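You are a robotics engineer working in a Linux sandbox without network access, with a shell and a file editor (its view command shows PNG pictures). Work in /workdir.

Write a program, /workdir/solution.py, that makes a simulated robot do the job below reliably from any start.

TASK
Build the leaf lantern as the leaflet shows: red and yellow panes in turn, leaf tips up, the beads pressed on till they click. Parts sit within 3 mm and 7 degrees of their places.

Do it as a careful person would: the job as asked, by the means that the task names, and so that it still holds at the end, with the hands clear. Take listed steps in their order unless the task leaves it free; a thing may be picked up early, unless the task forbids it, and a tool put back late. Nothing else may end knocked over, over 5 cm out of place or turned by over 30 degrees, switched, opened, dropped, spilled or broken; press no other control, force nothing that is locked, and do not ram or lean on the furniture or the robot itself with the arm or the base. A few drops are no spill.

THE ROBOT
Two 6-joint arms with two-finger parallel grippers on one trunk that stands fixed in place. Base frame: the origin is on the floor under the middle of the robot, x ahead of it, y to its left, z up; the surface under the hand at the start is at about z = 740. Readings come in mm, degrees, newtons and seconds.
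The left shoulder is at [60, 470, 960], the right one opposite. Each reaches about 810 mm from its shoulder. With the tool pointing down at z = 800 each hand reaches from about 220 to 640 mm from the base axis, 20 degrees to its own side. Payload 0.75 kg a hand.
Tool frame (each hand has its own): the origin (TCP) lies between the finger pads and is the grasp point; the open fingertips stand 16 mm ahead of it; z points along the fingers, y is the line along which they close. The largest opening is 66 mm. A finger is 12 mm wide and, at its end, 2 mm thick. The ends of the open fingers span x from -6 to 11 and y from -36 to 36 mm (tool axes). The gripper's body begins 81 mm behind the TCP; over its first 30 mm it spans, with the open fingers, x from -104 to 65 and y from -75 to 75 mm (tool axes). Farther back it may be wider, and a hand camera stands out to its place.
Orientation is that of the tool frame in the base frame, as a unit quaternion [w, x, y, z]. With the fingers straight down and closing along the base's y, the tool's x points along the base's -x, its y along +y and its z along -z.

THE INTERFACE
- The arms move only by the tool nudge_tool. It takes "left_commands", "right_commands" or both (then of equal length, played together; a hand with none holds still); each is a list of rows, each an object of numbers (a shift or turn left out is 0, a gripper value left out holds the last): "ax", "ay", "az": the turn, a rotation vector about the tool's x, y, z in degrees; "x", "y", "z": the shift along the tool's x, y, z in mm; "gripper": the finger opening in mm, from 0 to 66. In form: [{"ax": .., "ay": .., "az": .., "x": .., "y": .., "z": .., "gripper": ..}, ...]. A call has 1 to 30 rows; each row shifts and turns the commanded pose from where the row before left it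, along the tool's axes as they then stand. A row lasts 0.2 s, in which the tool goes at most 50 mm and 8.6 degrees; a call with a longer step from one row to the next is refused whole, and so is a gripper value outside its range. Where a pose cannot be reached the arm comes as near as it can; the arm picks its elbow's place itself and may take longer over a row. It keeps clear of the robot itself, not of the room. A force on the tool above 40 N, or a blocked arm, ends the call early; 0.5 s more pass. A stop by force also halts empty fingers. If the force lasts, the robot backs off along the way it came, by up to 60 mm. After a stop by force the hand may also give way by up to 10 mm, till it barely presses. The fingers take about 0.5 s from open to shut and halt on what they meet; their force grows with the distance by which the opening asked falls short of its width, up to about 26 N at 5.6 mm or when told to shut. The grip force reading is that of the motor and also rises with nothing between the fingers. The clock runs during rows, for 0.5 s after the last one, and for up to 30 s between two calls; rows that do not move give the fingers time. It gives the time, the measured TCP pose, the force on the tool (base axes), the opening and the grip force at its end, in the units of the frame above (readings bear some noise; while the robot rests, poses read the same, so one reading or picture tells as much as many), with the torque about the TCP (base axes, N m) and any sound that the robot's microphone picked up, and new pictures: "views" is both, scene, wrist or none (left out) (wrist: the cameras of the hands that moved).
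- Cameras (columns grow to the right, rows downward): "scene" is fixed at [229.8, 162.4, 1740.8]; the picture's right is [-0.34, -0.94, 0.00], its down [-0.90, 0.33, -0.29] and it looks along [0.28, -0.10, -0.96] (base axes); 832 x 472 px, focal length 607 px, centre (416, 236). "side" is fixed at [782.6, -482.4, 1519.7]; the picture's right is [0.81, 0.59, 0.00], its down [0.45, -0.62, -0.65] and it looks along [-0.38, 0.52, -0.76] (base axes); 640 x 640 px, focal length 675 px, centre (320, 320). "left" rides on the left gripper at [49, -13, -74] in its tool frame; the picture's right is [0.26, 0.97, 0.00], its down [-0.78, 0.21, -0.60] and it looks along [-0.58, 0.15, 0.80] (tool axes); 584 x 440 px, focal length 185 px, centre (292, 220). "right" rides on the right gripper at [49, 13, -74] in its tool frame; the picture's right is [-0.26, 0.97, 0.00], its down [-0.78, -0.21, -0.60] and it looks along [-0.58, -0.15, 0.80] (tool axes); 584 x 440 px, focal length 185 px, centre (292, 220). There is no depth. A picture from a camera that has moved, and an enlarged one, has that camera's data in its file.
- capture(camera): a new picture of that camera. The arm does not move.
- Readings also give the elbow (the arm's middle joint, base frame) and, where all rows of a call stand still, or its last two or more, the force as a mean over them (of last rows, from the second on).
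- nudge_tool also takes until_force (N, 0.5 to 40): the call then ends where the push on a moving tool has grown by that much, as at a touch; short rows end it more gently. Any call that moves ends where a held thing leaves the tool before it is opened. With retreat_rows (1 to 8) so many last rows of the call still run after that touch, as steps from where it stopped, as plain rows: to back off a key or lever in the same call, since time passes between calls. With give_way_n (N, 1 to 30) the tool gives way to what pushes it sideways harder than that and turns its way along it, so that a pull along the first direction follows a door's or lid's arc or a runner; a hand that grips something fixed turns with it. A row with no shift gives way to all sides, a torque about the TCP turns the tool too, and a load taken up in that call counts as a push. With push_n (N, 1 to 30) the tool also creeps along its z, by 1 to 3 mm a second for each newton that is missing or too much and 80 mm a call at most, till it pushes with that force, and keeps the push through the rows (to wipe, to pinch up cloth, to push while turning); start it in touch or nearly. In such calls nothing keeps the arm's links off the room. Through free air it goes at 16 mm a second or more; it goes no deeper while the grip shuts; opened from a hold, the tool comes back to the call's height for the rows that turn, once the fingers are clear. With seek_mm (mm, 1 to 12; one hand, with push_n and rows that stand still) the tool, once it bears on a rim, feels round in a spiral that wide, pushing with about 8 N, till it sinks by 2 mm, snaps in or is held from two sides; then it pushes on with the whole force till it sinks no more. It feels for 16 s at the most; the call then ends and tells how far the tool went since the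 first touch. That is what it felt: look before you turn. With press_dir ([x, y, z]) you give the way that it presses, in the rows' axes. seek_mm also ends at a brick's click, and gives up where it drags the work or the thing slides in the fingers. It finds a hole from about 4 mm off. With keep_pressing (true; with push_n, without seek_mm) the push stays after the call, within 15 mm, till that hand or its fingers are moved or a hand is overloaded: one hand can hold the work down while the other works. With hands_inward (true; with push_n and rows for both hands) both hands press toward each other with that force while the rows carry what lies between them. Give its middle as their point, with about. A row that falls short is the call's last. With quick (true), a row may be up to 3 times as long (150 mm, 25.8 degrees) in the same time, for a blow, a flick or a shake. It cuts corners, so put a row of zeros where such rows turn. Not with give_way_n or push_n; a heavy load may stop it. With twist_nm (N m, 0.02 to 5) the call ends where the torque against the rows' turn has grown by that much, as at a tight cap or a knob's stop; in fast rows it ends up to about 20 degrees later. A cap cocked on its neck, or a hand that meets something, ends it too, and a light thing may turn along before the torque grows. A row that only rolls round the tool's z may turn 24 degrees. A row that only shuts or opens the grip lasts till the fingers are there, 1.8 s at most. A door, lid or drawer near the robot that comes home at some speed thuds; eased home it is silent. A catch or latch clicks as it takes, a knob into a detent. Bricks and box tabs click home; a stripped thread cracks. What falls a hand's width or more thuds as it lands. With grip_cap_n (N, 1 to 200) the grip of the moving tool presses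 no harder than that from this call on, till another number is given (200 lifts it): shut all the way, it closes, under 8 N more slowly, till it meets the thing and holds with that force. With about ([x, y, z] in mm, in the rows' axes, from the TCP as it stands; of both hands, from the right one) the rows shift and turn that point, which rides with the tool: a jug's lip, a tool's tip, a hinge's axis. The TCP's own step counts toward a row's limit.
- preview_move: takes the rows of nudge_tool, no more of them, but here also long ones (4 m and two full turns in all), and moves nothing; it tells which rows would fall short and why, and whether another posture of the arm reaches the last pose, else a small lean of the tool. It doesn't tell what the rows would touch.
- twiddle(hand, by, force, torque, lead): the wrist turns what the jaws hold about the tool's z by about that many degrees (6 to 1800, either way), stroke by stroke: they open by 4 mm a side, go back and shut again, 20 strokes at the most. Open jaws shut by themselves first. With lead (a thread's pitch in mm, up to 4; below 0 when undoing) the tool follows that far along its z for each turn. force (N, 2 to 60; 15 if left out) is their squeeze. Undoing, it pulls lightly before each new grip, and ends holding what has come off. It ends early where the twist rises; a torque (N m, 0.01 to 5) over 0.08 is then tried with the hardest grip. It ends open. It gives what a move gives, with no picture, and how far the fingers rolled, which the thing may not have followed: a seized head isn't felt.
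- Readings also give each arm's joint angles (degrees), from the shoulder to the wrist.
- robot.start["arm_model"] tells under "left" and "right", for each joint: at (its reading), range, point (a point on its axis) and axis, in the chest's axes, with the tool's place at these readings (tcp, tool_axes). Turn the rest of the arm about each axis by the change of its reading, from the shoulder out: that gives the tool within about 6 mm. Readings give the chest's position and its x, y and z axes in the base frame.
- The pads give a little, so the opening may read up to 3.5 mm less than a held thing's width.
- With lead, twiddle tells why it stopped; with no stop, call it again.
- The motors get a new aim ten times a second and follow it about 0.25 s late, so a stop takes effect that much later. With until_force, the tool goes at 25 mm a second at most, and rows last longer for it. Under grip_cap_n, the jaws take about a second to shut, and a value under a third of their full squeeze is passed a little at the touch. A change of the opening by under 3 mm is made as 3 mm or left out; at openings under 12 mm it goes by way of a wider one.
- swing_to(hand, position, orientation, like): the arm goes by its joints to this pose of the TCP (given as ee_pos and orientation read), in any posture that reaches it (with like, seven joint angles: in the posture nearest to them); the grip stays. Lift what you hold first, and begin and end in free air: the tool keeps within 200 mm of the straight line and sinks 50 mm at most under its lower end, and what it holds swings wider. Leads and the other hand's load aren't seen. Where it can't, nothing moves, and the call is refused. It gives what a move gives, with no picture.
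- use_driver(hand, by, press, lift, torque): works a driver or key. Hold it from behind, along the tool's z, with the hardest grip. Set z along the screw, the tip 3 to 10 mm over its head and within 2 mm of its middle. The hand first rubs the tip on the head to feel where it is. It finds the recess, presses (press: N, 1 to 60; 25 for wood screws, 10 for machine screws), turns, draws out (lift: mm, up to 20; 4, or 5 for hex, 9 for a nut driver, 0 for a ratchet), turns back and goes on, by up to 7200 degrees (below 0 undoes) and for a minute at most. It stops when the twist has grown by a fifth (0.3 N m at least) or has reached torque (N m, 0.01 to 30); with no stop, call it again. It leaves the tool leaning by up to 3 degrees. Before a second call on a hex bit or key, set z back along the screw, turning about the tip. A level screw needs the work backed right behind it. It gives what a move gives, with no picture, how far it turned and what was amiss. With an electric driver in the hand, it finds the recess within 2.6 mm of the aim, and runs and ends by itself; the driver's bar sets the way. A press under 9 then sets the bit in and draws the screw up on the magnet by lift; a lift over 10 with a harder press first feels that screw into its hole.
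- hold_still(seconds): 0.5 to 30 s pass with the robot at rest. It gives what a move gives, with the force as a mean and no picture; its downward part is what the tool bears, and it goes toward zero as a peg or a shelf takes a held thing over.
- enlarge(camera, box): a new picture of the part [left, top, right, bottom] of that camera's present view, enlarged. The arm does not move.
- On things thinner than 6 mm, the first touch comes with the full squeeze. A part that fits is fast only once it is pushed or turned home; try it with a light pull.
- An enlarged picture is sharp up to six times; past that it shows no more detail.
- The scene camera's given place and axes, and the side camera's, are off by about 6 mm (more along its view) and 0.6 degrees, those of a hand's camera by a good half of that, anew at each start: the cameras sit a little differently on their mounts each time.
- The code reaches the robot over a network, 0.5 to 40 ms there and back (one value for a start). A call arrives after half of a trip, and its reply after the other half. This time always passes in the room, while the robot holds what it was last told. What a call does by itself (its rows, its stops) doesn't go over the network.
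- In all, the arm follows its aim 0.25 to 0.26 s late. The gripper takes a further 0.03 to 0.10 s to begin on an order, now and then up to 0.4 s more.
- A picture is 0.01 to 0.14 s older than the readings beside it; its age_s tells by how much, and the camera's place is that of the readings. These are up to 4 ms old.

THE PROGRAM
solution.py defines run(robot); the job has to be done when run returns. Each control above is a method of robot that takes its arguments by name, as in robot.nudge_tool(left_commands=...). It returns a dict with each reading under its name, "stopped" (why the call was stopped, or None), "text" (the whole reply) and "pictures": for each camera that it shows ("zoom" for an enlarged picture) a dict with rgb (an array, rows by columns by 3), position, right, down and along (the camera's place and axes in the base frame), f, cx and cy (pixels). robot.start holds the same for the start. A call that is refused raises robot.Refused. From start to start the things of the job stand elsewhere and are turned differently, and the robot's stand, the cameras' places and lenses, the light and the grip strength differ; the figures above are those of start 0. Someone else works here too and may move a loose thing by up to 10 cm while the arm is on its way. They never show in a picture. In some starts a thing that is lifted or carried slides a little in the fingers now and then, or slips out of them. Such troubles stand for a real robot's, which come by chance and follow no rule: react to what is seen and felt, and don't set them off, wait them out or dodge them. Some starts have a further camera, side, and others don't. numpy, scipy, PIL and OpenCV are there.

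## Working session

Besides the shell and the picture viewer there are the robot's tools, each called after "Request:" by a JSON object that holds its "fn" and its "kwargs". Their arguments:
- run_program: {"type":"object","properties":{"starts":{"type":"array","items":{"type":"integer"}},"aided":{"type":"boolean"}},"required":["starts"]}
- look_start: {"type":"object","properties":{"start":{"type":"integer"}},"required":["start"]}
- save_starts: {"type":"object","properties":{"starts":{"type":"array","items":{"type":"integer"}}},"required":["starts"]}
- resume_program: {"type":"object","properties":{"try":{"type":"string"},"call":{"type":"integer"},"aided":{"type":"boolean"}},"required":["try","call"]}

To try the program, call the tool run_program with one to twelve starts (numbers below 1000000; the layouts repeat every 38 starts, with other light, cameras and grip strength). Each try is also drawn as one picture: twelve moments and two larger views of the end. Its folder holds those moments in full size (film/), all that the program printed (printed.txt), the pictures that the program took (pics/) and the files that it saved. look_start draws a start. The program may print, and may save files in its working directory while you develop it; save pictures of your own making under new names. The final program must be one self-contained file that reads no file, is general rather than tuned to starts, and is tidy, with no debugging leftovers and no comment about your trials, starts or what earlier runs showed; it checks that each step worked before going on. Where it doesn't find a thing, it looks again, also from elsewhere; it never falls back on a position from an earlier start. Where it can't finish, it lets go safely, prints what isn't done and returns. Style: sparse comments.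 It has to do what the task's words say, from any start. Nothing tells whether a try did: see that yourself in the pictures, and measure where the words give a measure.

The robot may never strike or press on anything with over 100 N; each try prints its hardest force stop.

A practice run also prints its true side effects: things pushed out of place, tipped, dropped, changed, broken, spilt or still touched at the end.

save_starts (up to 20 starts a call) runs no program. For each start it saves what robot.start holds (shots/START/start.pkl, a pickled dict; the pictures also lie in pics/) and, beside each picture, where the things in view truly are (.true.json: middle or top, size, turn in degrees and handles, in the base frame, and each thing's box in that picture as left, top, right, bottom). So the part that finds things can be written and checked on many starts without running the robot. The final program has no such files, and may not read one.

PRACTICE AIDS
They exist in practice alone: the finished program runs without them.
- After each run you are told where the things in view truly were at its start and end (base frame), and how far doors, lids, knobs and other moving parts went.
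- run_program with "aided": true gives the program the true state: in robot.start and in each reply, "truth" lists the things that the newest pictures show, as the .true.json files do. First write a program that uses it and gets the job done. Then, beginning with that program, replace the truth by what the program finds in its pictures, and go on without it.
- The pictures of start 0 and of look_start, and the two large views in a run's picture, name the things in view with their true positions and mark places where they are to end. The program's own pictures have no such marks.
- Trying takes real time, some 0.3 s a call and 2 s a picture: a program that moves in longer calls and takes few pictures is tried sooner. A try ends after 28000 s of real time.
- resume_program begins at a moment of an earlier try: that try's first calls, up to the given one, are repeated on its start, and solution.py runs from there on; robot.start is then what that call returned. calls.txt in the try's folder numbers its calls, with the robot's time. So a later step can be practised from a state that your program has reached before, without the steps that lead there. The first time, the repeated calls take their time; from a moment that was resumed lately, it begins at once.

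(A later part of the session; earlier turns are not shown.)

```bash
cd /workdir; cat src/h_moves.py; cat src/i_job.py | sed -n 1,330p
```

```text
# ---------------------------------------------------------------- moving about

SIGHTS = [(0, 0), (0, 30), (0, 55), (25, 0), (20, 40), (35, 35)]
# So far up, back along the tool, and toward the shoulder.
DETOURS = [(0, 0, 0), (35, 0, 0), (70, 0, 0), (0, 70, 0), (110, 0, 0), (60, 90, 0), (170, 0, 0), (0, 150, 0),
           (110, 0, 60), (170, 0, 60), (240, 0, 0), (170, 0, 120), (240, 0, 120)]


def room(arm, T, obstacles, opening, enough=ROOMY + 1):
    least = obstacles.room(arm.hand.cloud(opening), T, enough)
    return obstacles.room(arm.thing.kind.cloud, T @ arm.hold, least) if arm.thing else least


def inward(arm, T):
    return unit((apply(arm.cal.stand(), arm.chain.shoulder) - T[:3, 3]) * (1, 1, 0))


def way_out(arm, T, obstacles, opening, later):
    """A pose that a straight line from T reaches, with room all round for the fingers to go to the later opening."""
    def roomy(pose):
        return room(arm, pose, obstacles, (opening, later)) >= ROOMY

    if roomy(T):
        return T
    start = room(arm, T, obstacles, opening)
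    ways = [EZ, -T[:3, 2]] + [unit(EZ + k * inward(arm, T)) for k in (0.4, 1, 2.5)]
    for slack in (0, 3):
        for way in ways:
            for far in range(6, 220, 6):
                end = shift(*way * far) @ T
                if room(arm, end, obstacles, opening) < min(start, 4) - 0.5 - slack or arm.reachable(end, 9, 7) is None:
                    break
                if roomy(end):
                    return end
    raise Trouble("the %s hand has no free way" % arm.side)


def way_between(arm, A, B, obstacles, openings):
    """Joint angles from one roomy pose to another, over or round what lies between."""
    def aside(T, up, back, least):
        for pull in range(least, 240, 30):
            q = arm.reachable(shift(*up * EZ + pull * inward(arm, T)) @ T @ shift(z=-back))
            if q is not None:
                return [q]
        return []

    a, b = arm.reachable(A, 3, 2), arm.reachable(B, 3, 2)
    if a is not None and b is not None:
        for margin, detour in itertools.product((ROOMY - 3, ROOMY / 2), DETOURS):
            for first, last in ((0, 1), (1, 0), (1, 1)) if any(detour) else ((0, 0),):
                stations = [a] + aside(A, *detour) * first + aside(B, *detour) * last + [b]
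                checks = (q for p, r in zip(stations, stations[1:])
                          for q in np.linspace(p, r, 2 + int(np.abs(r - p) @ (40, 40, 25, 15, 18, 8))))
                if all(room(arm, arm.cal.tool(q), obstacles, openings) > margin for q in checks):
                    return [q for p, r in zip(stations, stations[1:]) for q in arm.curved(p, r)]
    raise Trouble("the %s hand finds no way there" % arm.side)


def vantage(arms, obstacles, pts, distances, dislike):
    """An arm and a pose that show these points; dislike gives a cost for each direction from them to the eye."""
    found, point = [], pts.mean(0)
    for arm, yaw, (tilt, ahead), far in itertools.product(arms, range(0, 360, 20), SIGHTS, distances):
        T = pointing(point, yaw, tilt) @ shift(far * math.sin(ahead * RAD), 0, -far * math.cos(ahead * RAD))
        q = arm.reachable(T, 25, 20) if wrist_within(arm, T) else None
        if q is not None:
            eye = (T @ arm.cal.lens())[:3, 3]
            found.append((strain(q) + tilt / 60 + far / 80 + 0.5 * arm.parked + dislike(unit(eye - point)), arm, T, q, eye))
    solids = [(solid, T) for solid, T in obstacles.placed if solid.distance(apply(inv(T), [point]))[0] > 0]
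    best = None
    for cost, arm, T, q, eye in sorted(found, key=lambda f: f[0]):
        if best is not None and cost > best[0]:
            break
        cost += 6 * hidden(eye, pts, solids, 0).mean()
        if best is None or cost < best[0]:
            if room(arm, T, obstacles, 66) >= ROOMY and obstacles.room(FOREARM.cloud, arm.forearm(q), 11) > 10:
                best = cost, arm, T
    return best and best[1:]


def unlike(sights, elevation=55):
    """A dislike of views like earlier ones, and of those much steeper or flatter than this."""
    def cost(sight):
        alike = max([soft(sight @ other, 0.4, 1) for other in sights], default=0)
        return 4 * alike + abs(math.degrees(math.asin(sight[2])) - elevation) / 25
    return cost


# ---------------------------------------------------------------- the job

POST_FOOT = BASE_TOP - TENON
SLOTS = {
    LIGHT: [shift(z=BASE_TOP - RECESS)],
    POST: [S @ upright((0, 0, POST_FOOT), 180) for S in SPOKES],
    PANE: [turn(EZ, 30 + 60 * k) @ shift(PIN_RING * math.cos(30 * RAD), 0, BASE_TOP) for k in range(6)],
    ROOF: [shift(z=POST_FOOT + POST_TOP)],
    BEAD: [S @ shift(z=POST_FOOT + POST_TOP + ROOF_THICK) for S in SPOKES],
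}
KIT = [(BASE, 1, None), (POST, 6, None), (ROOF, 1, None), (LIGHT, 1, None), (PANE, 3, "red"), (PANE, 3, "yellow"),
       (BEAD, 6, None)]
FIRST_LOOKS = [(330, 130, 175, -20, 0), (330, 130, 170, -95, 0), (350, 150, 170, 50, 0), (440, 50, 175, -25, 25),
               (290, 270, 170, 0, -20), (450, 240, 175, -10, 15)]
PRESSES = range(2, 33, 3)
ROUND_PIN, ROUND_GROOVES = block((-25, 25), (-25, 25), (-12, 30)), block((-10, 10), (-42, 42), (40, 108))
NEAR, FAR = (70, 100, 140, 190), (130, 160, 200, 250)


def corners(things):
    return np.concatenate([apply(t.T, t.kind.points) for t in things])


def apart(kind, A, B):
    """How far the corners of a thing lie apart in two poses."""
    return np.linalg.norm(apply(A, kind.points) - apply(like(kind, B, A), kind.points), axis=1).max()


def like(kind, T, goal):
    """Of the poses that look like T, the nearest to the goal."""
    poses = T @ (turns(6) if kind is BASE else HANDLING[kind].turns)
    return max(poses, key=lambda pose: np.trace(pose[:3, :3].T @ goal[:3, :3]))


def face_on(normal):
    return lambda sight: 6 * (1 - abs(sight @ normal))


class Job:
    def __init__(self, robot):
        self.ears = Ears()
        self.arms = left, right = Arm(robot, "left", self.ears), Arm(robot, "right", self.ears)
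        left.other, right.other = right, left
        self.bench = self.base = self.lost = self.slot = None
        self.failures, self.costs, self.colours = collections.Counter(), {}, None

    # ------------------------------------------------------------ moving

    def obstacles(self, arm):
        return Obstacles(self.bench.fixed + self.bench.solids(arm.thing) + arm.other.solids())

    def moved(self, arm, done):
        """After a move: is all well with the arm and what it holds?"""
        if arm.thing:
            arm.thing.T = arm.pose @ arm.hold
            if arm.width < arm.held_width - min(4, arm.held_width / 2):
                thing, arm.thing = arm.thing, None
                raise Lost(thing, "slipped out of the fingers")
        if not done:
            raise Trouble("the %s arm was stopped" % arm.side)

    def line(self, arm, T, **options):
        self.moved(arm, arm.line(T, **options))

    def settle(self, arm, T, tip=(0, 0, 0), tol=(0.6, 1.5, 0.8)):
        off = arm.settle(T, tip, tol)
        self.moved(arm, True)
        return off

    def travel(self, arm, T, opening=None, parking=False):
        if not (parking or arm.other.parked or arm.other.thing):
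            self.park(arm.other)
        obstacles, width = self.obstacles(arm), arm.width if opening is None else opening
        A, B = way_out(arm, arm.pose, obstacles, arm.width, width), way_out(arm, T, obstacles, width, arm.width)
        path = way_between(arm, A, B, obstacles, (arm.width, width))
        arm.parked = False
        if np.abs(gap(arm.pose, A)).max() > 1:
            self.line(arm, A)
        self.moved(arm, arm.follow(path, grip=opening, pause=1))
        if B is not T:
            self.line(arm, T, pause=1)

    def park(self, arm):
        sign = 1 if arm.side == "left" else -1
        T = pointing((280, sign * 440, 270), -sign * 20)
        if self.bench:
            self.travel(arm, T, None if arm.thing else 66, parking=True)
        else:
            arm.follow(arm.curved(arm.q, arm.reachable(T)))
        arm.parked = True

    def go_see(self, pts, distances, dislike, busy=()):
        """Bring a free hand to where its camera shows these points, and tell which; None if none gets there."""
        free = [arm for arm in self.arms if not arm.thing]
        busy = list(busy) + [s for arm in self.arms if arm.thing for s in arm.solids()]
        found = vantage(free, Obstacles(self.bench.fixed + self.bench.solids() + busy), pts, distances, dislike)
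        if found:
            self.travel(*found, 66)
            return found[0]

    def glance(self, *view):
        """Like go_see, for a view that can be done without."""
        try:
            return self.go_see(*view)
        except Trouble:
            return None

    # ------------------------------------------------------------ finding things

    def look(self, arm, *closer):
        """A picture, and enlarged ones of these sets of points."""
        view = arm.capture()
        return [view] + [zoom for pts in closer if (zoom := arm.enlarge(view, pts))]

    def survey(self):
        """Calibrate both arms on the mat's grid, and find the kit."""
        views = []
        for arm in self.arms:
            arm.rest()
        for arm, sign in zip(self.arms, (1, -1)):
            self.park(arm.other)
            if arm.other.locks:
                arm.cal.x[12:18] = arm.other.cal.x[12:18]
            for x, y, z, yaw, tilt in FIRST_LOOKS:
                arm.follow(arm.curved(arm.q, arm.reachable(pointing((x, sign * y, z), sign * yaw, tilt))), pause=1)
                views.append(arm.capture())
            arm.parked = False
            if arm.locks < 3:
                raise Trouble("the mat's grid was not found")
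        views = [v for v in views if v.locked]
        for attempt in range(4):
            self.bench = Bench(views, self.arms[0].trunk())
            self.bench.fixed.append((Solid(block((0, 900), (-900, 900), (0, 135))), np.eye(4)))
            views += self.sweep(self.bench.spread((0.04, 0.25, 0.5, 0.75, 0.92) if attempt else (0.04, 0.85)), views)
            self.bench = Bench(views, self.arms[0].trunk())
            missing = [kind.name for kind in self.find_missing(views) if kind is not BEAD]
            if not missing:
                self.bench.add_holders()
                return
        raise Trouble("not all of the kit was found: " + ", ".join(missing))

    def sweep(self, points, before):
        """A picture of each of these places, from a new side."""
        views = []
        for point in points:
            seen = [unit(w.T[:3, 3] - point) for w in before + views if w.shows(w.project(point))]
            if arm := self.glance(point + ring(9), FAR, unlike(seen, 65)):
                views += self.look(arm)
        return views

    def find_missing(self, views, lost=None):
        """Look in the views for what the kit lacks, for the lost kind also as fallen, and tell which kinds it still lacks."""
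        bench, lacking = self.bench, []
        if self.base and not bench.all(BASE) and self.feel_lantern(views) > 0.38:
            bench.things.append(self.base)
        for kind, count, colour in KIT:
            wanted = count - len(bench.all(kind, colour))
            if kind is lost and kind is not BASE:
                wanted -= sum(bench.find_again(views, kind, colour) for _ in range(wanted))
            elif wanted:
                wanted -= len(bench.find(views, kind, wanted, colour))
            lacking += [kind] * (wanted > 0)
        for base in bench.all(BASE):
            if self.base not in (None, base):
                self.put_lantern(like(BASE, base.T, self.base.T))
                bench.things[bench.things.index(base)] = self.base
            self.base = self.base or base
        return lacking

    def search(self, kind, near=None):
        """Look for missing things of a kind: first round where one was, then all over the bench."""
        for arm in self.arms:
            if arm.thing and not arm.parked:
                self.park(arm)
        rounds = [self.bench.spread(shares) for shares in ((0.04, 0.25), (0.5, 0.75, 0.92), (0, 0.2, 0.4), (0.6, 0.8, 1))]
        if near is not None:
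            rounds.insert(0, (*near[:2], 20) + ring(35, 0, 3))
        views = []
        for points in rounds:
            views += self.sweep(points, views)
            lacking = self.find_missing(views, kind)
            P('  search', kind.name, [k.name for k in lacking]); TR(self.arms[0].robot)  # dev
            if kind not in lacking:
                break
        SHOW('search', views, self.bench.all(kind)[-1:] or [self.base], [])  # dev

    def examine(self, thing):
        """See from close by how a stray thing lies."""
        kind, views, sights, share = thing.kind, [], [], 0
        for n in range(4):
            anew, square = unlike(sights, 48), face_on(thing.T[:3, 0])
            arm = self.glance(thing.middle + ring(kind.radius / 2), NEAR if kind is BEAD else FAR,
                              lambda sight: anew(sight) + (kind is PANE) * square(sight) / 2)
            if not arm:
                break
            views.append(self.look(arm, apply(thing.T, block(*zip(kind.points.min(0) - 9, kind.points.max(0) + 9))))[-1])
            sights.append(unit(views[-1].T[:3, 3] - thing.middle))
            if n:
                share, clarity = (self.bench.pose_bead if kind is BEAD else self.bench.pose_fallen)(thing, views)
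                P('  examine', thing.middle, round(lean(thing.T)), round(share, 2), round(clarity, 2))  # dev
                SHOW('examine', views, [thing], self.bench.solids(thing))  # dev
                if share < POSTURES[kind].good or clarity > 0.15 and (kind is BEAD or n > 1):
                    break
        if share < POSTURES[kind].good:
            raise Lost(thing, "is not where it was")
        thing.sure, thing.origin = True, thing.T
        self.claim(thing)

    def claim(self, thing):
        """Take note if a thing has dropped into a slot, or part of the way."""
        for k in self.open_slots(thing.kind):
            place = self.base.T @ SLOTS[thing.kind][k]
            off = thing.middle - apply(place, thing.kind.middle)
            if lean(thing.T) < 10 and np.hypot(*off[:2]) < 6:
                thing.sunk = max(0, HANDLING[thing.kind].entry - off[2])
                if apart(thing.kind, place, thing.T) < 2.5 and (thing.kind is not PANE or thing.colour == self.colours[k]):
                    thing.T, thing.slot, thing.fast, thing.sunk = place, k, thing.kind is not BEAD, 0.0

    def locate(self, arm, thing):
        """Look again at a thing that is about to be taken."""
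        views, before = self.look(arm, corners([thing])), thing.T
        tilt, yaw = {PANE: (1.5, 1), POST: (0.7, 0.1)}.get(thing.kind, (0.7, 4)) if lean(before) < 10 else (0.7, 4)
        if arm.other.thing is thing:
            found = self.bench.refit(thing, views, (2, 2, 2), (2, 2, 2), arm.other.solids())
        else:
            found = self.bench.refit(thing, views, (1.2, 1.2, 0.2), (tilt, tilt, yaw))
            if found.share < (0.4 if thing.kind in (PANE, BEAD) else 0.6):
                wide = self.bench.refit(thing, views, (7, 7, 0.2), (tilt, tilt, 3 * yaw))
                found = wide if wide.share > found.share + 0.1 else found
        P('  locate', thing.kind.name, gap(before, found.T) / DEG, round(found.share, 2), found.count, views[0].locked)  # dev
        SHOW('locate', views, [Thing(thing.kind, found.T)], self.bench.solids(thing))  # dev
        if found.count > 20 and found.share < 0.28:
            raise Trouble("the offered part was not seen") if arm.other.thing is thing else Lost(thing, "is not where it was")
        thing.T = found.T
        if apart(thing.kind, before, found.T) > 9:
            raise Trouble("the %s has moved" % thing.kind.name)

    def feel_hold(self, arm, views):
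        """Measure how the thing lies in the fingers."""
        thing, tool = arm.thing, arm.pose
        thing.T, pad = tool @ arm.hold, tool @ shift(2, 0, 8)
        blockers = self.bench.solids(thing)
        fall = np.r_[EZ - tool[2, 1] * tool[:3, 1], 0, 0, 0]
        found = fit([thing], views, blockers, pad, doubt((1.2, 0.5, 1.2), (0.7, 2, 1), tool))
        wide = fit([thing], views, blockers, pad, doubt((2.5, 0.5, 2.5), (1, 10, 2), tool) + 20 * np.outer(fall, fall))
        if wide.share > max(found.share + 0.06, 0.4) and wide.count > found.count / 2:
            found = wide
        P('  hold', thing.kind.name, gap(inv(tool) @ pad, inv(tool) @ found.T) / DEG, round(found.share, 2), round(wide.share, 2), found.count, len(views))  # dev
        thing.T = found.T @ inv(pad) @ thing.T
        if thing.kind is POST and thing.stray:
            roll, clarity = groove_roll(views, thing, blockers)
            P('  roll', round(roll), round(clarity, 1))  # dev
            thing.T = thing.T @ turn(EZ, roll * (clarity > 3 and abs(roll) > 8))
        SHOW('hold', views, [thing], blockers)  # dev
        arm.hold = inv(tool) @ thing.T

    def lantern(self):
        return [t for t in self.bench.things if t is not self.base and t.slot is not None] + [self.base]

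    def put_lantern(self, T):
        move = T @ inv(self.base.T)
        for part in self.lantern():
            part.T = T if part is self.base else move @ part.T

    def feel_lantern(self, views):
        """Measure where the base and the parts on it are, and tell how much of their outline shows there."""
        parts, before = self.lantern(), self.base.T
        blockers = self.bench.solids(*parts)
        found = fit(parts, views, blockers, before, doubt((0.6, 0.6, 0.15), (0.03, 0.03, 0.5)))
        if found.share < 0.5:
            wide = fit(parts, views, blockers, before, doubt((6, 6, 0.15), (0.03, 0.03, 5)))
            found = wide if wide.share > found.share + 0.1 else found
        P('  lantern', gap(before, found.T) / DEG, round(found.share, 2), found.count, views and views[0].locked)  # dev
        if found.count > 40 and found.share >= 0.2:
            self.put_lantern(upright((*found.T[:2, 3], before[2, 3]), heading(found.T)))
        elif found.count > 40 and self.base in self.bench.things:
            SHOW('nolantern', views, parts, blockers)  # dev
            raise Lost(self.base, "is not where it was")
        if views: SHOW('lantern', views, parts, blockers)  # dev
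        return found.share

    def watch(self, arm, pts, but=None):
        """A close picture of these points at the lantern, its camera's place set right by the lantern itself."""
        view = self.look(arm, pts)[-1]
        view.mask(arm.other.solids())
        parts = [part for part in self.lantern() if part is not but]
        found = fit(parts, [view], self.bench.solids(*parts), self.base.T, doubt((2.5, 2.5, 1.5), (0.05, 0.05, 0.5)))
        P('  watch', gap(self.base.T, found.T) / DEG, round(found.share, 2), found.count)  # dev
        view.T = self.base.T @ inv(found.T) @ view.T
        return [view] if found.share > 0.3 else []

    # ------------------------------------------------------------ handling

    def take(self, thing, arm, grasp, pose):
        thing.T = like(thing.kind, thing.T, pose)
        giver = arm.other if arm.other.thing is thing else None
        self.travel(arm, thing.T @ grasp.pose @ shift(z=-STAND_OFF), grasp.opening)
        self.locate(arm, thing)
        self.line(arm, thing.T @ grasp.pose @ shift(z=-20), step=12)
        self.settle(arm, thing.T @ grasp.pose @ shift(z=-20), tol=(1.2, 2, 1.5))
        self.locate(arm, thing)
        self.line(arm, raised(thing.T @ grasp.pose, grasp.deeper), step=8)
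        off = self.settle(arm, raised(thing.T @ grasp.pose, grasp.deeper), tol=(0.8, 1, 1))
        if grasp.deeper:
            self.moved(arm, arm.descend(raised(thing.T @ grasp.pose, -grasp.deeper), (0, 0, 16)))
        seen = gap(inv(grasp.pose), inv(arm.pose) @ thing.T)
        width = arm.grip(0)
        P('  grip', arm.side, width, round(off, 2), seen / DEG)  # dev
        if not grasp.width - min(4, grasp.width * 0.7) < width < grasp.width + 2:
            self.let_go(arm, grasp)
            thing.sure = not thing.stray
            raise Trouble("the fingers missed the " + thing.kind.name)
        arm.thing, arm.grasp, arm.held_width = thing, grasp, width
        arm.hold = turn(EY, seen[4] / RAD) @ inv(grasp.pose)
        at = apply(inv(thing.T), apply(arm.pose, (2, 0, 8)))
        arm.hold = shift(*((2, 0, 8) - apply(arm.hold, at)) * (1, 0, 1)) @ arm.hold
        if giver:
            self.let_go(giver, giver.grasp)
            self.park(giver)
        else:
            self.draw(arm, raised(arm.pose, HANDLING[thing.kind].lift + thing.sunk))
        self.feel_hold(arm, self.look(arm, corners([thing])))

    def draw(self, arm, T):
        """Rise to T by short stages, so that a thing which binds in its seat takes nothing along."""
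        start, stalls = arm.pose, 0
        while (left := T[2, 3] - arm.pose[2, 3]) > 3:
            self.line(arm, raised(T, min(7 + 3 * stalls - left, 3 + 2 * stalls)), step=8, free=False)
```

```bash
cd /workdir; cat src/i_job.py | sed -n 330,700p; cat src/z_main.py
```

```text
            self.line(arm, raised(T, min(7 + 3 * stalls - left, 3 + 2 * stalls)), step=8, free=False)
            stalls += T[2, 3] - arm.pose[2, 3] > left - 1
            P('  draw', gap(T, arm.pose) / DEG, stalls)  # dev
            if stalls > 3:
                self.line(arm, start, step=8, free=False)
                self.let_go(arm, arm.grasp)
                raise Trouble("a part binds in its seat")
        arm.thing.sunk = 0.0

    def let_go(self, arm, grasp):
        arm.thing = None
        arm.send([arm.q + arm.bands.lead(arm.q, 0)], pause=3, grip=grasp.opening)
        arm.line(arm.pose @ shift(z=-STAND_OFF), step=12, pause=1)

    def offer(self, thing, arm, grasp, tool):
        self.travel(arm, tool)
        self.feel_hold(arm, self.look(arm, corners([thing])))

    def rest(self, thing, arm, grasp, pose):
        self.travel(arm, raised(pose, 15) @ inv(arm.hold))
        self.feel_hold(arm, self.look(arm, corners([thing])))
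        self.settle(arm, raised(pose, 6) @ inv(arm.hold), tol=(3, 2, 1.5))
        self.line(arm, raised(pose, -0.7) @ inv(arm.hold), step=4, free=False)
        thing.T = shift(*thing.middle[:2] - apply(pose, thing.kind.middle)[:2]) @ pose
        thing.sure = not thing.stray
        self.let_go(arm, grasp)

    def post_watcher(self, arm, pose):
        """Bring the free hand to watch a fitting that the holding hand's camera can't judge."""
        tools = [raised(pose, h) @ inv(arm.hold) @ shift(z=-back) for h in (0, 45, 90) for back in (0, STAND_OFF)]
        busy = [s for T in tools if (q := arm.reachable(T, 3, 2)) is not None for s in arm.solids(q)]
        if arm.thing.kind is ROOF:
            return self.go_see(apply(pose, ring(75, -25)), (190, 230, 280), unlike([], 25), busy)
        if arm.thing.kind is PANE and arm.grasp.width < PANE_WIDE / 2:
            return self.go_see(apply(pose, block((0,), (-15, 15), (112, 130, 150))), FAR, face_on(pose[:3, 0]), busy)
        if arm.thing.kind is BEAD and lean(tools[0]) < 158:
            return self.go_see(apply(pose, np.r_[ring(7, 13), ring(3, 6)]), FAR, face_on(tools[0][:3, 1]), busy)

    def fit(self, thing, arm, grasp, pose):
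        kind, handling = thing.kind, HANDLING[thing.kind]
        place, foot = inv(self.base.T) @ pose, kind.points[kind.points[:, 2] < 1]

        def tool(height, aside=(0, 0)):
            return shift(*aside, height) @ self.base.T @ place @ inv(arm.hold)

        def measure():
            low = apply(thing.T, kind.points[kind.points[:, 2] < 25])
            views = self.look(arm, np.r_[low, low - (0, 0, 15)])
            if kind is not ROOF:
                self.feel_lantern(views)
            elif watcher:
                self.feel_lantern(self.look(watcher, corners(self.lantern())))
            if kind is not ROOF and watcher:
                views += self.watch(watcher, np.r_[corners([thing]), apply(pose, ROUND_PIN if kind is BEAD else ROUND_GROOVES)])
            self.feel_hold(arm, views)
            TR(arm.robot)  # dev

        error = lambda: gap(self.base.T @ place, arm.pose @ arm.hold) / DEG  # dev
        self.travel(arm, tool(handling.clear + 5))
        watcher = self.post_watcher(arm, pose)
        measure()
        self.settle(arm, tool(handling.clear), arm.hold[:3, 3], (1, 2, 1))
        probe, aside = min(handling.entry, 8), np.zeros(2)
        enough = 5 if kind is BEAD else probe / 2 - 0.5
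        self.ears.clicked = False
        for attempt in range(8):
            self.line(arm, tool(handling.entry + 4, aside), step=6)
            measure()
            off = self.settle(arm, tool(handling.entry + 3, aside), arm.hold[:3, 3], (0.45, 1.2, 0.7))
            P('  hover', error(), round(off, 2))  # dev
            unstrained = self.base.T
            if kind is BEAD:
                self.moved(arm, arm.descend(tool(handling.entry - probe, aside), arm.hold[:3, 3]))
            else:
                self.line(arm, tool(handling.entry - probe, aside), step=4, free=False, pause=1)
            P('  probe', error(), arm.force)  # dev
            measure()
            P('  seen', error())  # dev
            miss = apply(thing.T, foot) - apply(self.base.T @ place, foot)
            entered = miss[:, 2].max() < handling.entry - enough and np.linalg.norm(miss[:, :2].mean(0)) < 3.5
            if entered or self.ears.clicked:
                seat = seating(arm, arm.held(3), kind, self.base.T @ place, Obstacles(self.bench.fixed + self.bench.solids(thing)))
                break
            self.line(arm, tool(handling.entry + 7), step=6, free=False)
            aside = ring(0.5 + attempt * 0.12, 0, 1, 137 * attempt)[0, :2] * (attempt > 0)
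        else:
            seat = None
        if not seat:
            thing.sunk = probe
            self.draw(arm, tool(handling.clear))
            raise Trouble("the %s does not go in" % kind.name)
        if kind is BEAD and not seat[1]:
            self.put_lantern(unstrained)
            self.moved(arm, arm.descend(tool(0), arm.hold[:3, 3]))
            self.press(arm, apply(arm.hold, kind.middle), apply(self.base.T @ place, kind.middle))
        else:
            self.line(arm, tool(seat[1] - 1), step=10, free=False)
        P('  home', error(), arm.force, seat[1])  # dev
        thing.T, thing.slot = self.base.T @ place, self.slot
        self.let_go(arm, grasp)
        thing.fast = kind is not BEAD or self.ears.clicked
        if not (kind is BEAD and thing.fast):
            self.check(thing, self.watch(watcher or arm, np.r_[corners([thing]), corners([thing]) + (0, 0, 15)], thing), seat[1])

    def press(self, arm, tip, point):
        """Bear on a bead harder and harder till it clicks or slips, keeping the tool's point tip over a point."""
        q, aside = arm.q, np.zeros(3)
        for force, sway in [(force, 0) for force in PRESSES] + [(PRESSES[-2], sway) for sway in ring(1.5, 0, 4)]:
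            off = apply(arm.pose, tip) - point
            if self.ears.clicked or off[2] < -3.5 or np.hypot(*off[:2]) > 4.5 or arm.force[2] > 35:
                break
            aside += 0.8 * (sway - off) * (1, 1, 0)
            if not arm.press(q, point, force, aside):
                break
            P('  press', force, aside[:2], apply(arm.pose, tip) - point, 'dq', (arm.q - q) / RAD, 'lead', (arm.command - arm.q) / RAD, arm.force, self.ears.clicked, self.ears.beads_on)  # dev

    def click(self, bead):
        """Press home a bead that sits on its pin."""
        obstacles = Obstacles(self.bench.fixed + self.bench.solids(bead))
        ways = [(found[0] + grasp.cost + arm.parked / 2 + 2 * self.failures["click", arm, grasp.name], arm, grasp, found[1])
                for arm in self.arms for grasp in PRESSING if (found := taking(arm, grasp, BEAD, bead.T, obstacles, 15))]
        if not ways or self.failures["click"] > 6:
            raise Defeat("a bead could not be pressed home")
        _, arm, grasp, pose = min(ways, key=lambda way: way[0])
        self.failures.update(["click", ("click", arm, grasp.name)])
        place, tip = inv(self.base.T) @ pose @ grasp.pose, apply(inv(grasp.pose), (0, 0, BEAD_HIGH))
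        over = raised(place, 0 if grasp.opening else 5)
        P('click', arm.side, grasp.name)  # dev
        self.travel(arm, self.base.T @ over @ shift(z=-STAND_OFF), grasp.opening)
        for back in (20, 0):
            self.feel_lantern(self.look(arm, corners([bead]) - (0, 0, 8)))
            self.line(arm, self.base.T @ over @ shift(z=-back), step=8)
            self.settle(arm, self.base.T @ over @ shift(z=-back), tip, (0.7 + back / 30, 1.2, 1.5))
        self.ears.clicked = False
        P('  over', apply(arm.pose, tip) - apply(self.base.T @ place, tip))  # dev
        if grasp.opening:
            arm.grip(0)
        else:
            self.moved(arm, arm.descend(self.base.T @ place, tip))
        self.press(arm, tip, apply(self.base.T @ place, tip))
        P('  regrip', arm.width); SHOW('pressed', self.look(arm, corners([bead])), [bead], []); TR(arm.robot)  # dev
        if not grasp.opening:
            self.line(arm, self.base.T @ raised(place, 8), step=6, free=False)
        self.let_go(arm, grasp)
        bead.fast |= self.ears.clicked
        if not self.ears.clicked:
            self.check(bead, [], 0)

    def rise(self, bead):
        """How far a bead stands over its place."""
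        arm = self.glance(bead.middle + ring(9), FAR, unlike([], 20))
        views = self.watch(arm, apply(bead.T, ROUND_PIN), bead) if arm else []
        found = self.bench.refit(bead, views, (0.4, 0.4, 1.5), (0, 0, 0))
        P('  rise', bead.slot, gap(bead.T, found.T)[:3], round(found.share, 2), found.count); TR(self.arms[0].robot)  # dev
        return found.T[2, 3] - bead.T[2, 3]

    def check(self, part, views, drop):
        """See that a part which was let go sits in its place."""
        kind, sights = part.kind, []
        for more in (True, True, False):
            there = self.bench.refit(part, views, (0.7, 0.7, 0.5), (0.7, 0.7, 1))
            found = self.bench.refit(part, views, (2.5, 2.5, 2.5 + drop / 2), (3, 3, 3))
            astray = found.share > there.share + 0.08 and apart(kind, part.T, found.T) > 3
            P('  check', gap(part.T, found.T) / DEG, round(there.share, 2), round(found.share, 2), there.count); TR(self.arms[0].robot)  # dev
            if views: SHOW('check', views, [Thing(kind, found.T)], self.bench.solids(part))  # dev
            if there.count > 15 and there.share > 0.4 and not astray:
                return
            pts = apply(part.T, kind.middle + 0.5 * (kind.points - kind.middle))
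            if more and (arm := self.glance(pts, FAR, unlike(sights, 35))):
                views = views + self.watch(arm, corners([part]), part)
                sights.append(unit(arm.pose[:3, 3] - part.middle))
        if there.count > 15 and max(there.share, found.share) < 0.25:
            part.slot = None
            raise Lost(part, "is not in its place")
        if astray:
            part.sunk = max(0, part.T[2, 3] + HANDLING[kind].entry - found.T[2, 3])
            part.T, part.slot = found.T, None
            raise Trouble("the %s is not home" % kind.name)

    # ------------------------------------------------------------ the steps of the leaflet

    def open_slots(self, kind):
        return sorted(set(range(len(SLOTS[kind]))) - {part.slot for part in self.bench.all(kind) if part.fast})

    def next_slot(self, kind):
        """The open slot that would suffer most from being left to the last, unless its best pane is still hemmed in."""
        def cost(k, others):
            obstacles = Obstacles(self.bench.fixed + self.bench.solids() + [
                s for j in others if j != k for s in Thing(kind, self.base.T @ SLOTS[kind][j]).solids])
            best = 99
            for grasp in sorted(HANDLING[kind].grasps, key=lambda g: g.cost):
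                for arm in self.arms if grasp.cost < best else ():
                    best = min(best, (fitting(arm, grasp, kind, self.base.T @ SLOTS[kind][k], obstacles) or [99])[0])
            return best

        @functools.cache
        def regret(k):
            loose = self.loose(kind, k)
            found = loose and self.plan(loose, kind, k)
            return found[2] - self.match(loose, [j for j in slots if j % 2 == k % 2]) if found else 99

        slots = self.open_slots(kind)
        if len(slots) == 1:
            return slots[0]
        order = sorted(slots, key=lambda k: 0.99 * cost(k, ()) - cost(k, slots))
        for k in order:
            if kind is not PANE or regret(k) < 4:
                return k
        return min(order, key=regret)

    def loose(self, kind, slot):
        things = [t for t in self.bench.all(kind, self.colours[slot] if kind is PANE else None) if t.slot is None]
        aboard = [t for t in things if t.middle[2] > BASE_TOP and np.hypot(*(t.middle - self.base.middle)[:2]) < BASE.radius]
        return aboard or things

    def match(self, panes, slots):
        """The least cost of bringing these panes to these slots."""
        return min((sum(self.costs.get(pair, 10) for pair in zip(order, slots)) for order in itertools.permutations(panes)))

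    def lay_out(self):
        """Reckon what each pane would cost in each slot, and choose which slots are to be the red ones."""
        panes, bench = self.bench.all(PANE), copy.copy(self.bench)
        for pane, k in itertools.product(panes, range(6)):
            bench.things = [t for t in self.bench.things if t is pane or t not in panes]
            found = best_route(bench, self.arms, {pane: 0}, self.base.T @ SLOTS[PANE][k], collections.Counter())
            self.costs[pane, k] = found[2] if found else 80
        reds, yellows = self.bench.all(PANE, "red"), self.bench.all(PANE, "yellow")
        first = min((0, 1), key=lambda k: self.match(reds, range(k, 6, 2)) + self.match(yellows, range(1 - k, 6, 2)))
        self.colours = ["red" if k % 2 == first else "yellow" for k in range(6)]

    def plan(self, loose, kind, slot):
        others = [k for k in self.open_slots(PANE) if k != slot and k % 2 == slot % 2]
        things = {thing: self.match([t for t in loose if t is not thing], others) if kind is PANE else 0 for thing in loose}
        return best_route(self.bench, self.arms, things, self.base.T @ SLOTS[kind][slot], self.failures)

    def advance(self, kind):
        """Plan from the present state, and take the plan's first step."""
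        if self.lost:
            thing, self.lost = self.lost, None
            self.search(thing.kind, thing.middle)
        for part in self.bench.all(kind):
            if not part.sure and kind is not BEAD:
                return self.examine(part)
            if part.slot == self.slot and self.bench.all(BASE):
                return self.click(part)
        loose = self.loose(kind, self.slot)
        if not loose or not self.bench.all(BASE):
            self.failures["search"] += 1
            if self.failures["search"] > 2:
                raise Defeat("a %s was not found" % (BASE if loose else kind).name)
            return self.search(BASE if loose else kind)
        found = self.plan(loose, kind, self.slot)
        if not found:
            for arm in self.arms:
                if arm.thing:
                    return self.put_down(arm)
            raise Defeat("the hands have no way to fit a " + kind.name)
        thing, steps, cost = found
        P(kind.name, self.slot, 'from', thing.T[:3, 3], round(cost, 1), [(s.verb, s.arm.side[0], s.grasp.name, s.grasp.slack) for s in steps])  # dev
        if not thing.sure:
            return self.examine(thing)
        for step in steps[:2 if steps[0].verb == "offer" else 1]:
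            try:
                getattr(self, step.verb)(thing, *step[1:])
            except Lost:
                raise
            except Trouble:
                self.failures[step.verb, step.arm, step.grasp.name] += 1
                raise

    def attempt(self, step, *arguments):
        """Take a step, and tell what went wrong in it."""
        try:
            step(*arguments)
        except Trouble as trouble:
            P('  TROUBLE', trouble); TR(self.arms[0].robot)  # dev
            if isinstance(trouble, Lost) and trouble.thing in self.bench.things:
                self.lost = trouble.thing
                self.bench.things.remove(self.lost)
            checkpoint(self.arms[0].robot, self, 'trouble')  # dev
            return str(trouble)

    def fill(self, kind):
        """Fit all parts of a kind, going on from whatever happens."""
        while self.open_slots(kind):
            self.failures.clear()
            self.slot, last = self.next_slot(kind), "too many steps"
            for _ in range(30):
                last = self.attempt(self.advance, kind) or last
                if self.slot not in self.open_slots(kind):
                    break
            else:
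                raise Defeat(last)
            checkpoint(self.arms[0].robot, self, '%s %d' % (kind.name, self.slot))  # dev

    def build(self):
        self.fill(LIGHT)
        self.fill(POST)
        self.lay_out()
        self.fill(PANE)
        self.fill(ROOF)
        self.ears.beads_on = 0
        if len(self.bench.all(BEAD)) < 6:
            self.search(BEAD)
        self.fill(BEAD)
        for _ in range(3):
            for bead in sorted(self.bench.all(BEAD), key=self.rise, reverse=True) if self.ears.beads_on < 6 else ():
                if self.ears.beads_on < 6 and bead in self.lantern():
                    self.failures.clear()
                    self.attempt(self.click, bead)
                    self.fill(BEAD)
        if self.ears.beads_on < 6:
            raise Defeat("a bead came loose and could not be pressed home")

    def put_down(self, arm):
        """Set what the arm holds back in its place or on a free part of the mat, upright if that can be done."""
        thing, grasp = arm.thing, arm.held(2)
        obstacles = Obstacles(self.bench.fixed + self.bench.solids(thing))
        for T in [thing.origin] + list(rests(self.bench, self.arms, thing)) * (thing.kind not in (POST, PANE)):
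            if found := taking(arm, grasp, thing.kind, T, obstacles, 15):
                return self.rest(thing, arm, grasp, found[1])
        spots, free = clearings(self.bench, thing, 45, 25.0)
        pts = np.r_[arm.hand.cloud(grasp.opening).pts, apply(arm.hold, thing.kind.points)]
        for spot in spots[np.argsort(-free)]:
            tools = [pointing(spot, yaw, tilt) for yaw in ALL_ROUND for tilt in range(-60, 61, 15)]
            tools = [raised(tool, 2 - apply(tool, pts)[:, 2].min()) for tool in tools]
            for tool in sorted(tools, key=lambda tool: apply(tool @ arm.hold, thing.kind.middle)[2]):
                poses = tool, raised(tool, 15), tool @ shift(z=-STAND_OFF)
                if all(arm.reachable(T) is not None for T in poses) and room(arm, raised(tool, 5), obstacles, grasp.opening) > 4:
                    self.travel(arm, poses[1])
                    self.line(arm, tool, step=4, free=False)
                    self.let_go(arm, grasp)
                    raise Lost(thing, "was laid aside")
        raise Defeat("there is no free place for the " + thing.kind.name)

    def finish(self):
        """Empty both hands and take them clear of the work."""
        for arm in sorted(self.arms, key=lambda arm: not arm.thing) * 2:
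            try:
                if arm.thing:
                    self.put_down(arm)
                if not arm.parked:
                    self.park(arm)
            except (Trouble, Defeat) as trouble:
                print("While clearing the hands, %s." % trouble)

    def undone(self):
        counts = {kind: len(self.open_slots(kind) if self.bench else SLOTS[kind]) for kind in SLOTS}
        return ", ".join("%d x %s" % (count, kind.name) for kind, count in counts.items() if count)


def run(robot):
    robot = Counted(robot)  # dev
    job = Job(robot)
    try:
        job.survey()
        checkpoint(robot, job, 'survey')  # dev
        job.build()
    except (Trouble, Defeat, robot.Refused) as problem:
        print("Stopped: %s." % problem)
        P("Stopped: %s." % problem)  # dev
    job.finish()
    TR(robot, 'end'); checkpoint(robot, job, 'end')  # dev
    print("Not fitted: %s." % job.undone() if job.undone() else "The lantern is built.")
```

```bash
cd /workdir; grep -n 'TROUBLE no straight' runs/036_start171/log.txt; n=$(grep -n 'TROUBLE no straight' runs/036_start171/log.txt | cut -d: -f1); sed -n "$((n-45)),$((n+14))p" runs/036_start171/log.txt | cut -c1-230; ls runs/036_start171/ck_* | tail -5
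```

```text
946:  TROUBLE no straight way for the right arm
    #228
bead 2 from [ 295.   -259.46   16.56] 3.2 [('fit', 'r', ((0, 0, 7.9), 0, 45, (2.5, 12.5)), 1)]
  lantern [-0.54 -0.53 -0.04  0.01 -0.01  0.31] 0.58 386 True
    #229
  watch [ 0.    1.02  0.54 -0.01  0.01  0.21] 0.78 184
  hold bead [-1.14  0.25 -0.77 -0.01 11.95 -0.01] 0.75 0.75 80 3
    #230
   T  base 480,92/-90/0 | be@150 r60 z144 t1 | pa@0 r54 z29 t0 | pa@120 r53 z29 t0 | pa@181 r53 z29 t0 | pa@241 r54 z29 t0 | pa@300 r53 z29 t0 | pa@60 r54 z29 t0 | po@150 r61 z16 t0 | po@211 r62 z16 t0 | po@271 r62 z16 t0 | po@30 
  lantern [-0.2  -0.15 -0.38  0.02 -0.01  0.03] 0.6 318 True
    #231
  watch [ 0.12  1.14  0.52 -0.02  0.01  0.16] 0.8 184
  hold bead [ 0.83  0.12 -1.26 -0.11 -0.51  0.23] 0.49 0.49 133 3
    #232
   T  base 480,92/-90/0 | be@150 r59 z136 t11 | pa@0 r54 z29 t0 | pa@120 r53 z29 t0 | pa@181 r53 z29 t0 | pa@241 r54 z29 t0 | pa@300 r53 z29 t0 | pa@60 r54 z29 t0 | po@150 r61 z16 t0 | po@211 r62 z16 t0 | po@271 r62 z16 t0 | po@30
  hover [-0.02 -0.61 11.03  0.21  0.28  0.94] 1.44
  probe [ 3.31  0.23  8.53  0.7  -0.35 -0.31] [-0.9 -2.3  6.8]
  lantern [ 0.96  1.09 -0.11 -0.01  0.   -0.64] 0.62 277 True
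    #233
  watch [-0.28  1.59  1.   -0.01  0.06  0.13] 0.8 146
  hold bead [-0.64 -0.26  0.96 -0.06  0.01  0.29] 0.54 0.55 136 3
    #234
   T  base 480,92/-90/0 | be@148 r58 z132 t11 | pa@0 r55 z29 t0 | pa@119 r54 z29 t1 | pa@180 r53 z29 t1 | pa@241 r54 z29 t1 | pa@300 r53 z29 t0 | pa@60 r54 z29 t1 | po@150 r61 z16 t1 | po@210 r61 z16 t1 | po@271 r62 z16 t0 | po@29
  seen [ 4.03 -0.44  8.79  1.07 -0.16  0.05]
  lantern [-0.91 -0.94 -0.14  0.02 -0.01  0.51] 0.58 305 True
    #235
  watch [ 0.48  0.91  0.36 -0.   -0.01 -0.24] 0.81 176
  hold bead [ 0.22  0.28 -0.37 -0.1   0.46  0.11] 0.54 0.52 137 3
    #236
   T  base 480,92/-90/0 | be@148 r59 z136 t11 | pa@0 r54 z29 t0 | pa@119 r54 z29 t0 | pa@180 r53 z29 t0 | pa@241 r54 z29 t0 | pa@300 r53 z29 t0 | pa@60 r53 z29 t0 | po@150 r61 z16 t0 | po@211 r62 z16 t0 | po@271 r62 z16 t0 | po@30
  hover [-0.09  0.1  10.32 -0.1   0.41  0.58] 1.4
  probe [ 2.03  1.78  9.29  0.53 -0.41 -0.02] [ 0.6 -0.2  6. ]
  lantern [ 0.84  0.52 -0.03  0.    0.01 -0.58] 0.62 274 True
    #237
  watch [-0.02  1.67  0.92 -0.    0.05  0.05] 0.82 144
  hold bead [-0.08 -0.2   0.36 -0.05 -0.41  0.23] 0.52 0.5 137 3
    #238
   T  base 480,92/-90/0 | be@147 r59 z132 t12 | pa@0 r55 z29 t0 | pa@119 r54 z29 t1 | pa@180 r53 z29 t1 | pa@241 r54 z29 t1 | pa@300 r53 z29 t0 | pa@59 r55 z29 t0 | po@149 r61 z16 t1 | po@210 r61 z16 t1 | po@271 r62 z16 t0 | po@29
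  seen [ 2.34  0.9   8.91  1.18 -0.52  0.34]
  lantern [-0.87 -0.43 -0.16  0.01 -0.01  0.5 ] 0.61 307 True
    #239
  watch [ 0.57  0.62  0.26 -0.   -0.01 -0.24] 0.81 165
  hold bead [ 0.21  0.09 -0.51 -0.11  3.53  0.54] 0.72 0.72 77 3
    #240
   T  base 480,92/-90/0 | be@150 r61 z134 t11 | pa@0 r54 z29 t0 | pa@119 r54 z29 t0 | pa@180 r53 z29 t0 | pa@241 r54 z29 t0 | pa@300 r53 z29 t0 | pa@59 r54 z29 t0 | po@150 r61 z16 t0 | po@211 r62 z16 t0 | po@271 r62 z16 t0 | po@30
  hover [-0.13  0.72 12.19 -0.76  0.49 -0.08] 1.29
  TROUBLE no straight way for the right arm
   T  base 480,92/-90/0 | be@148 r61 z135 t13 | pa@0 r54 z29 t0 | pa@119 r54 z29 t0 | pa@180 r53 z29 t0 | pa@241 r54 z29 t0 | pa@300 r53 z29 t0 | pa@59 r54 z29 t0 | po@150 r61 z16 t0 | po@211 r62 z16 t0 | po@271 r62 z16 t0 | po@30
checkpoint 1145 trouble cpu 258 {'swi': (2, 0.38), 'nud': (697, 1.61), 'cap': (231, 0.65), 'enl': (215, 0.55)}
bead 2 from [414.21 133.23 137.19] 6.4 [('fit', 'r', ((0, 0, 7.9), 0, 45, (2.5, 12.5)), 1)]
  TROUBLE the right hand has no free way
   T  base 480,92/-90/0 | be@148 r61 z137 t13 | pa@0 r54 z29 t0 | pa@119 r54 z29 t0 | pa@180 r53 z29 t0 | pa@241 r54 z29 t0 | pa@300 r53 z29 t0 | pa@59 r54 z29 t0 | po@150 r61 z16 t0 | po@211 r62 z16 t0 | po@271 r62 z16 t0 | po@30
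checkpoint 1146 trouble cpu 260 {'swi': (2, 0.38), 'nud': (698, 1.61), 'cap': (231, 0.65), 'enl': (215, 0.55)}
bead 2 from [414.21 133.23 137.19] 9.9 [('rest', 'r', ((0, 0, 7.9), 0, 45, (2.5, 12.5)), 1), ('take', 'l', ((0, 0, 7.9), 0, 0, (2.5, 12.5)), 0), ('fit', 'l', ((0, 0, 7.9), 0, 0, (2.5, 12.5)), 0)]
  TROUBLE the right hand has no free way
   T  base 480,92/-90/0 | be@148 r61 z137 t13 | pa@0 r54 z29 t0 | pa@119 r54 z29 t0 | pa@180 r53 z29 t0 | pa@241 r54 z29 t0 | pa@300 r53 z29 t0 | pa@59 r54 z29 t0 | po@150 r61 z16 t0 | po@211 r62 z16 t0 | po@271 r62 z16 t0 | po@30
checkpoint 1146 trouble cpu 261 {'swi': (2, 0.38), 'nud': (698, 1.61), 'cap': (231, 0.65), 'enl': (215, 0.55)}
bead 2 from [414.21 133.23 137.19] 11.9 [('rest', 'r', ((0, 0, 7.9), 0, 45, (2.5, 12.5)), 1), ('take', 'l', ((0, 0, 7.9), 0, 0, (2.5, 12.5)), 0), ('fit', 'l', ((0, 0, 7.9), 0, 0, (2.5, 12.5)), 0)]
  TROUBLE the right hand has no free way
   T  base 480,92/-90/0 | be@148 r61 z137 t13 | pa@0 r54 z29 t0 | pa@119 r54 z29 t0 | pa@180 r53 z29 t0 | pa@241 r54 z29 t0 | pa@300 r53 z29 t0 | pa@59 r54 z29 t0 | po@150 r61 z16 t0 | po@211 r62 z16 t0 | po@271 r62 z16 t0 | po@30
checkpoint 1146 trouble cpu 263 {'swi': (2, 0.38), 'nud': (698, 1.61), 'cap': (231, 0.65), 'enl': (215, 0.55)}
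runs/036_start171/ck_0899.pkl
runs/036_start171/ck_0955.pkl
runs/036_start171/ck_1065.pkl
runs/036_start171/ck_1145.pkl
runs/036_start171/ck_1146.pkl
```

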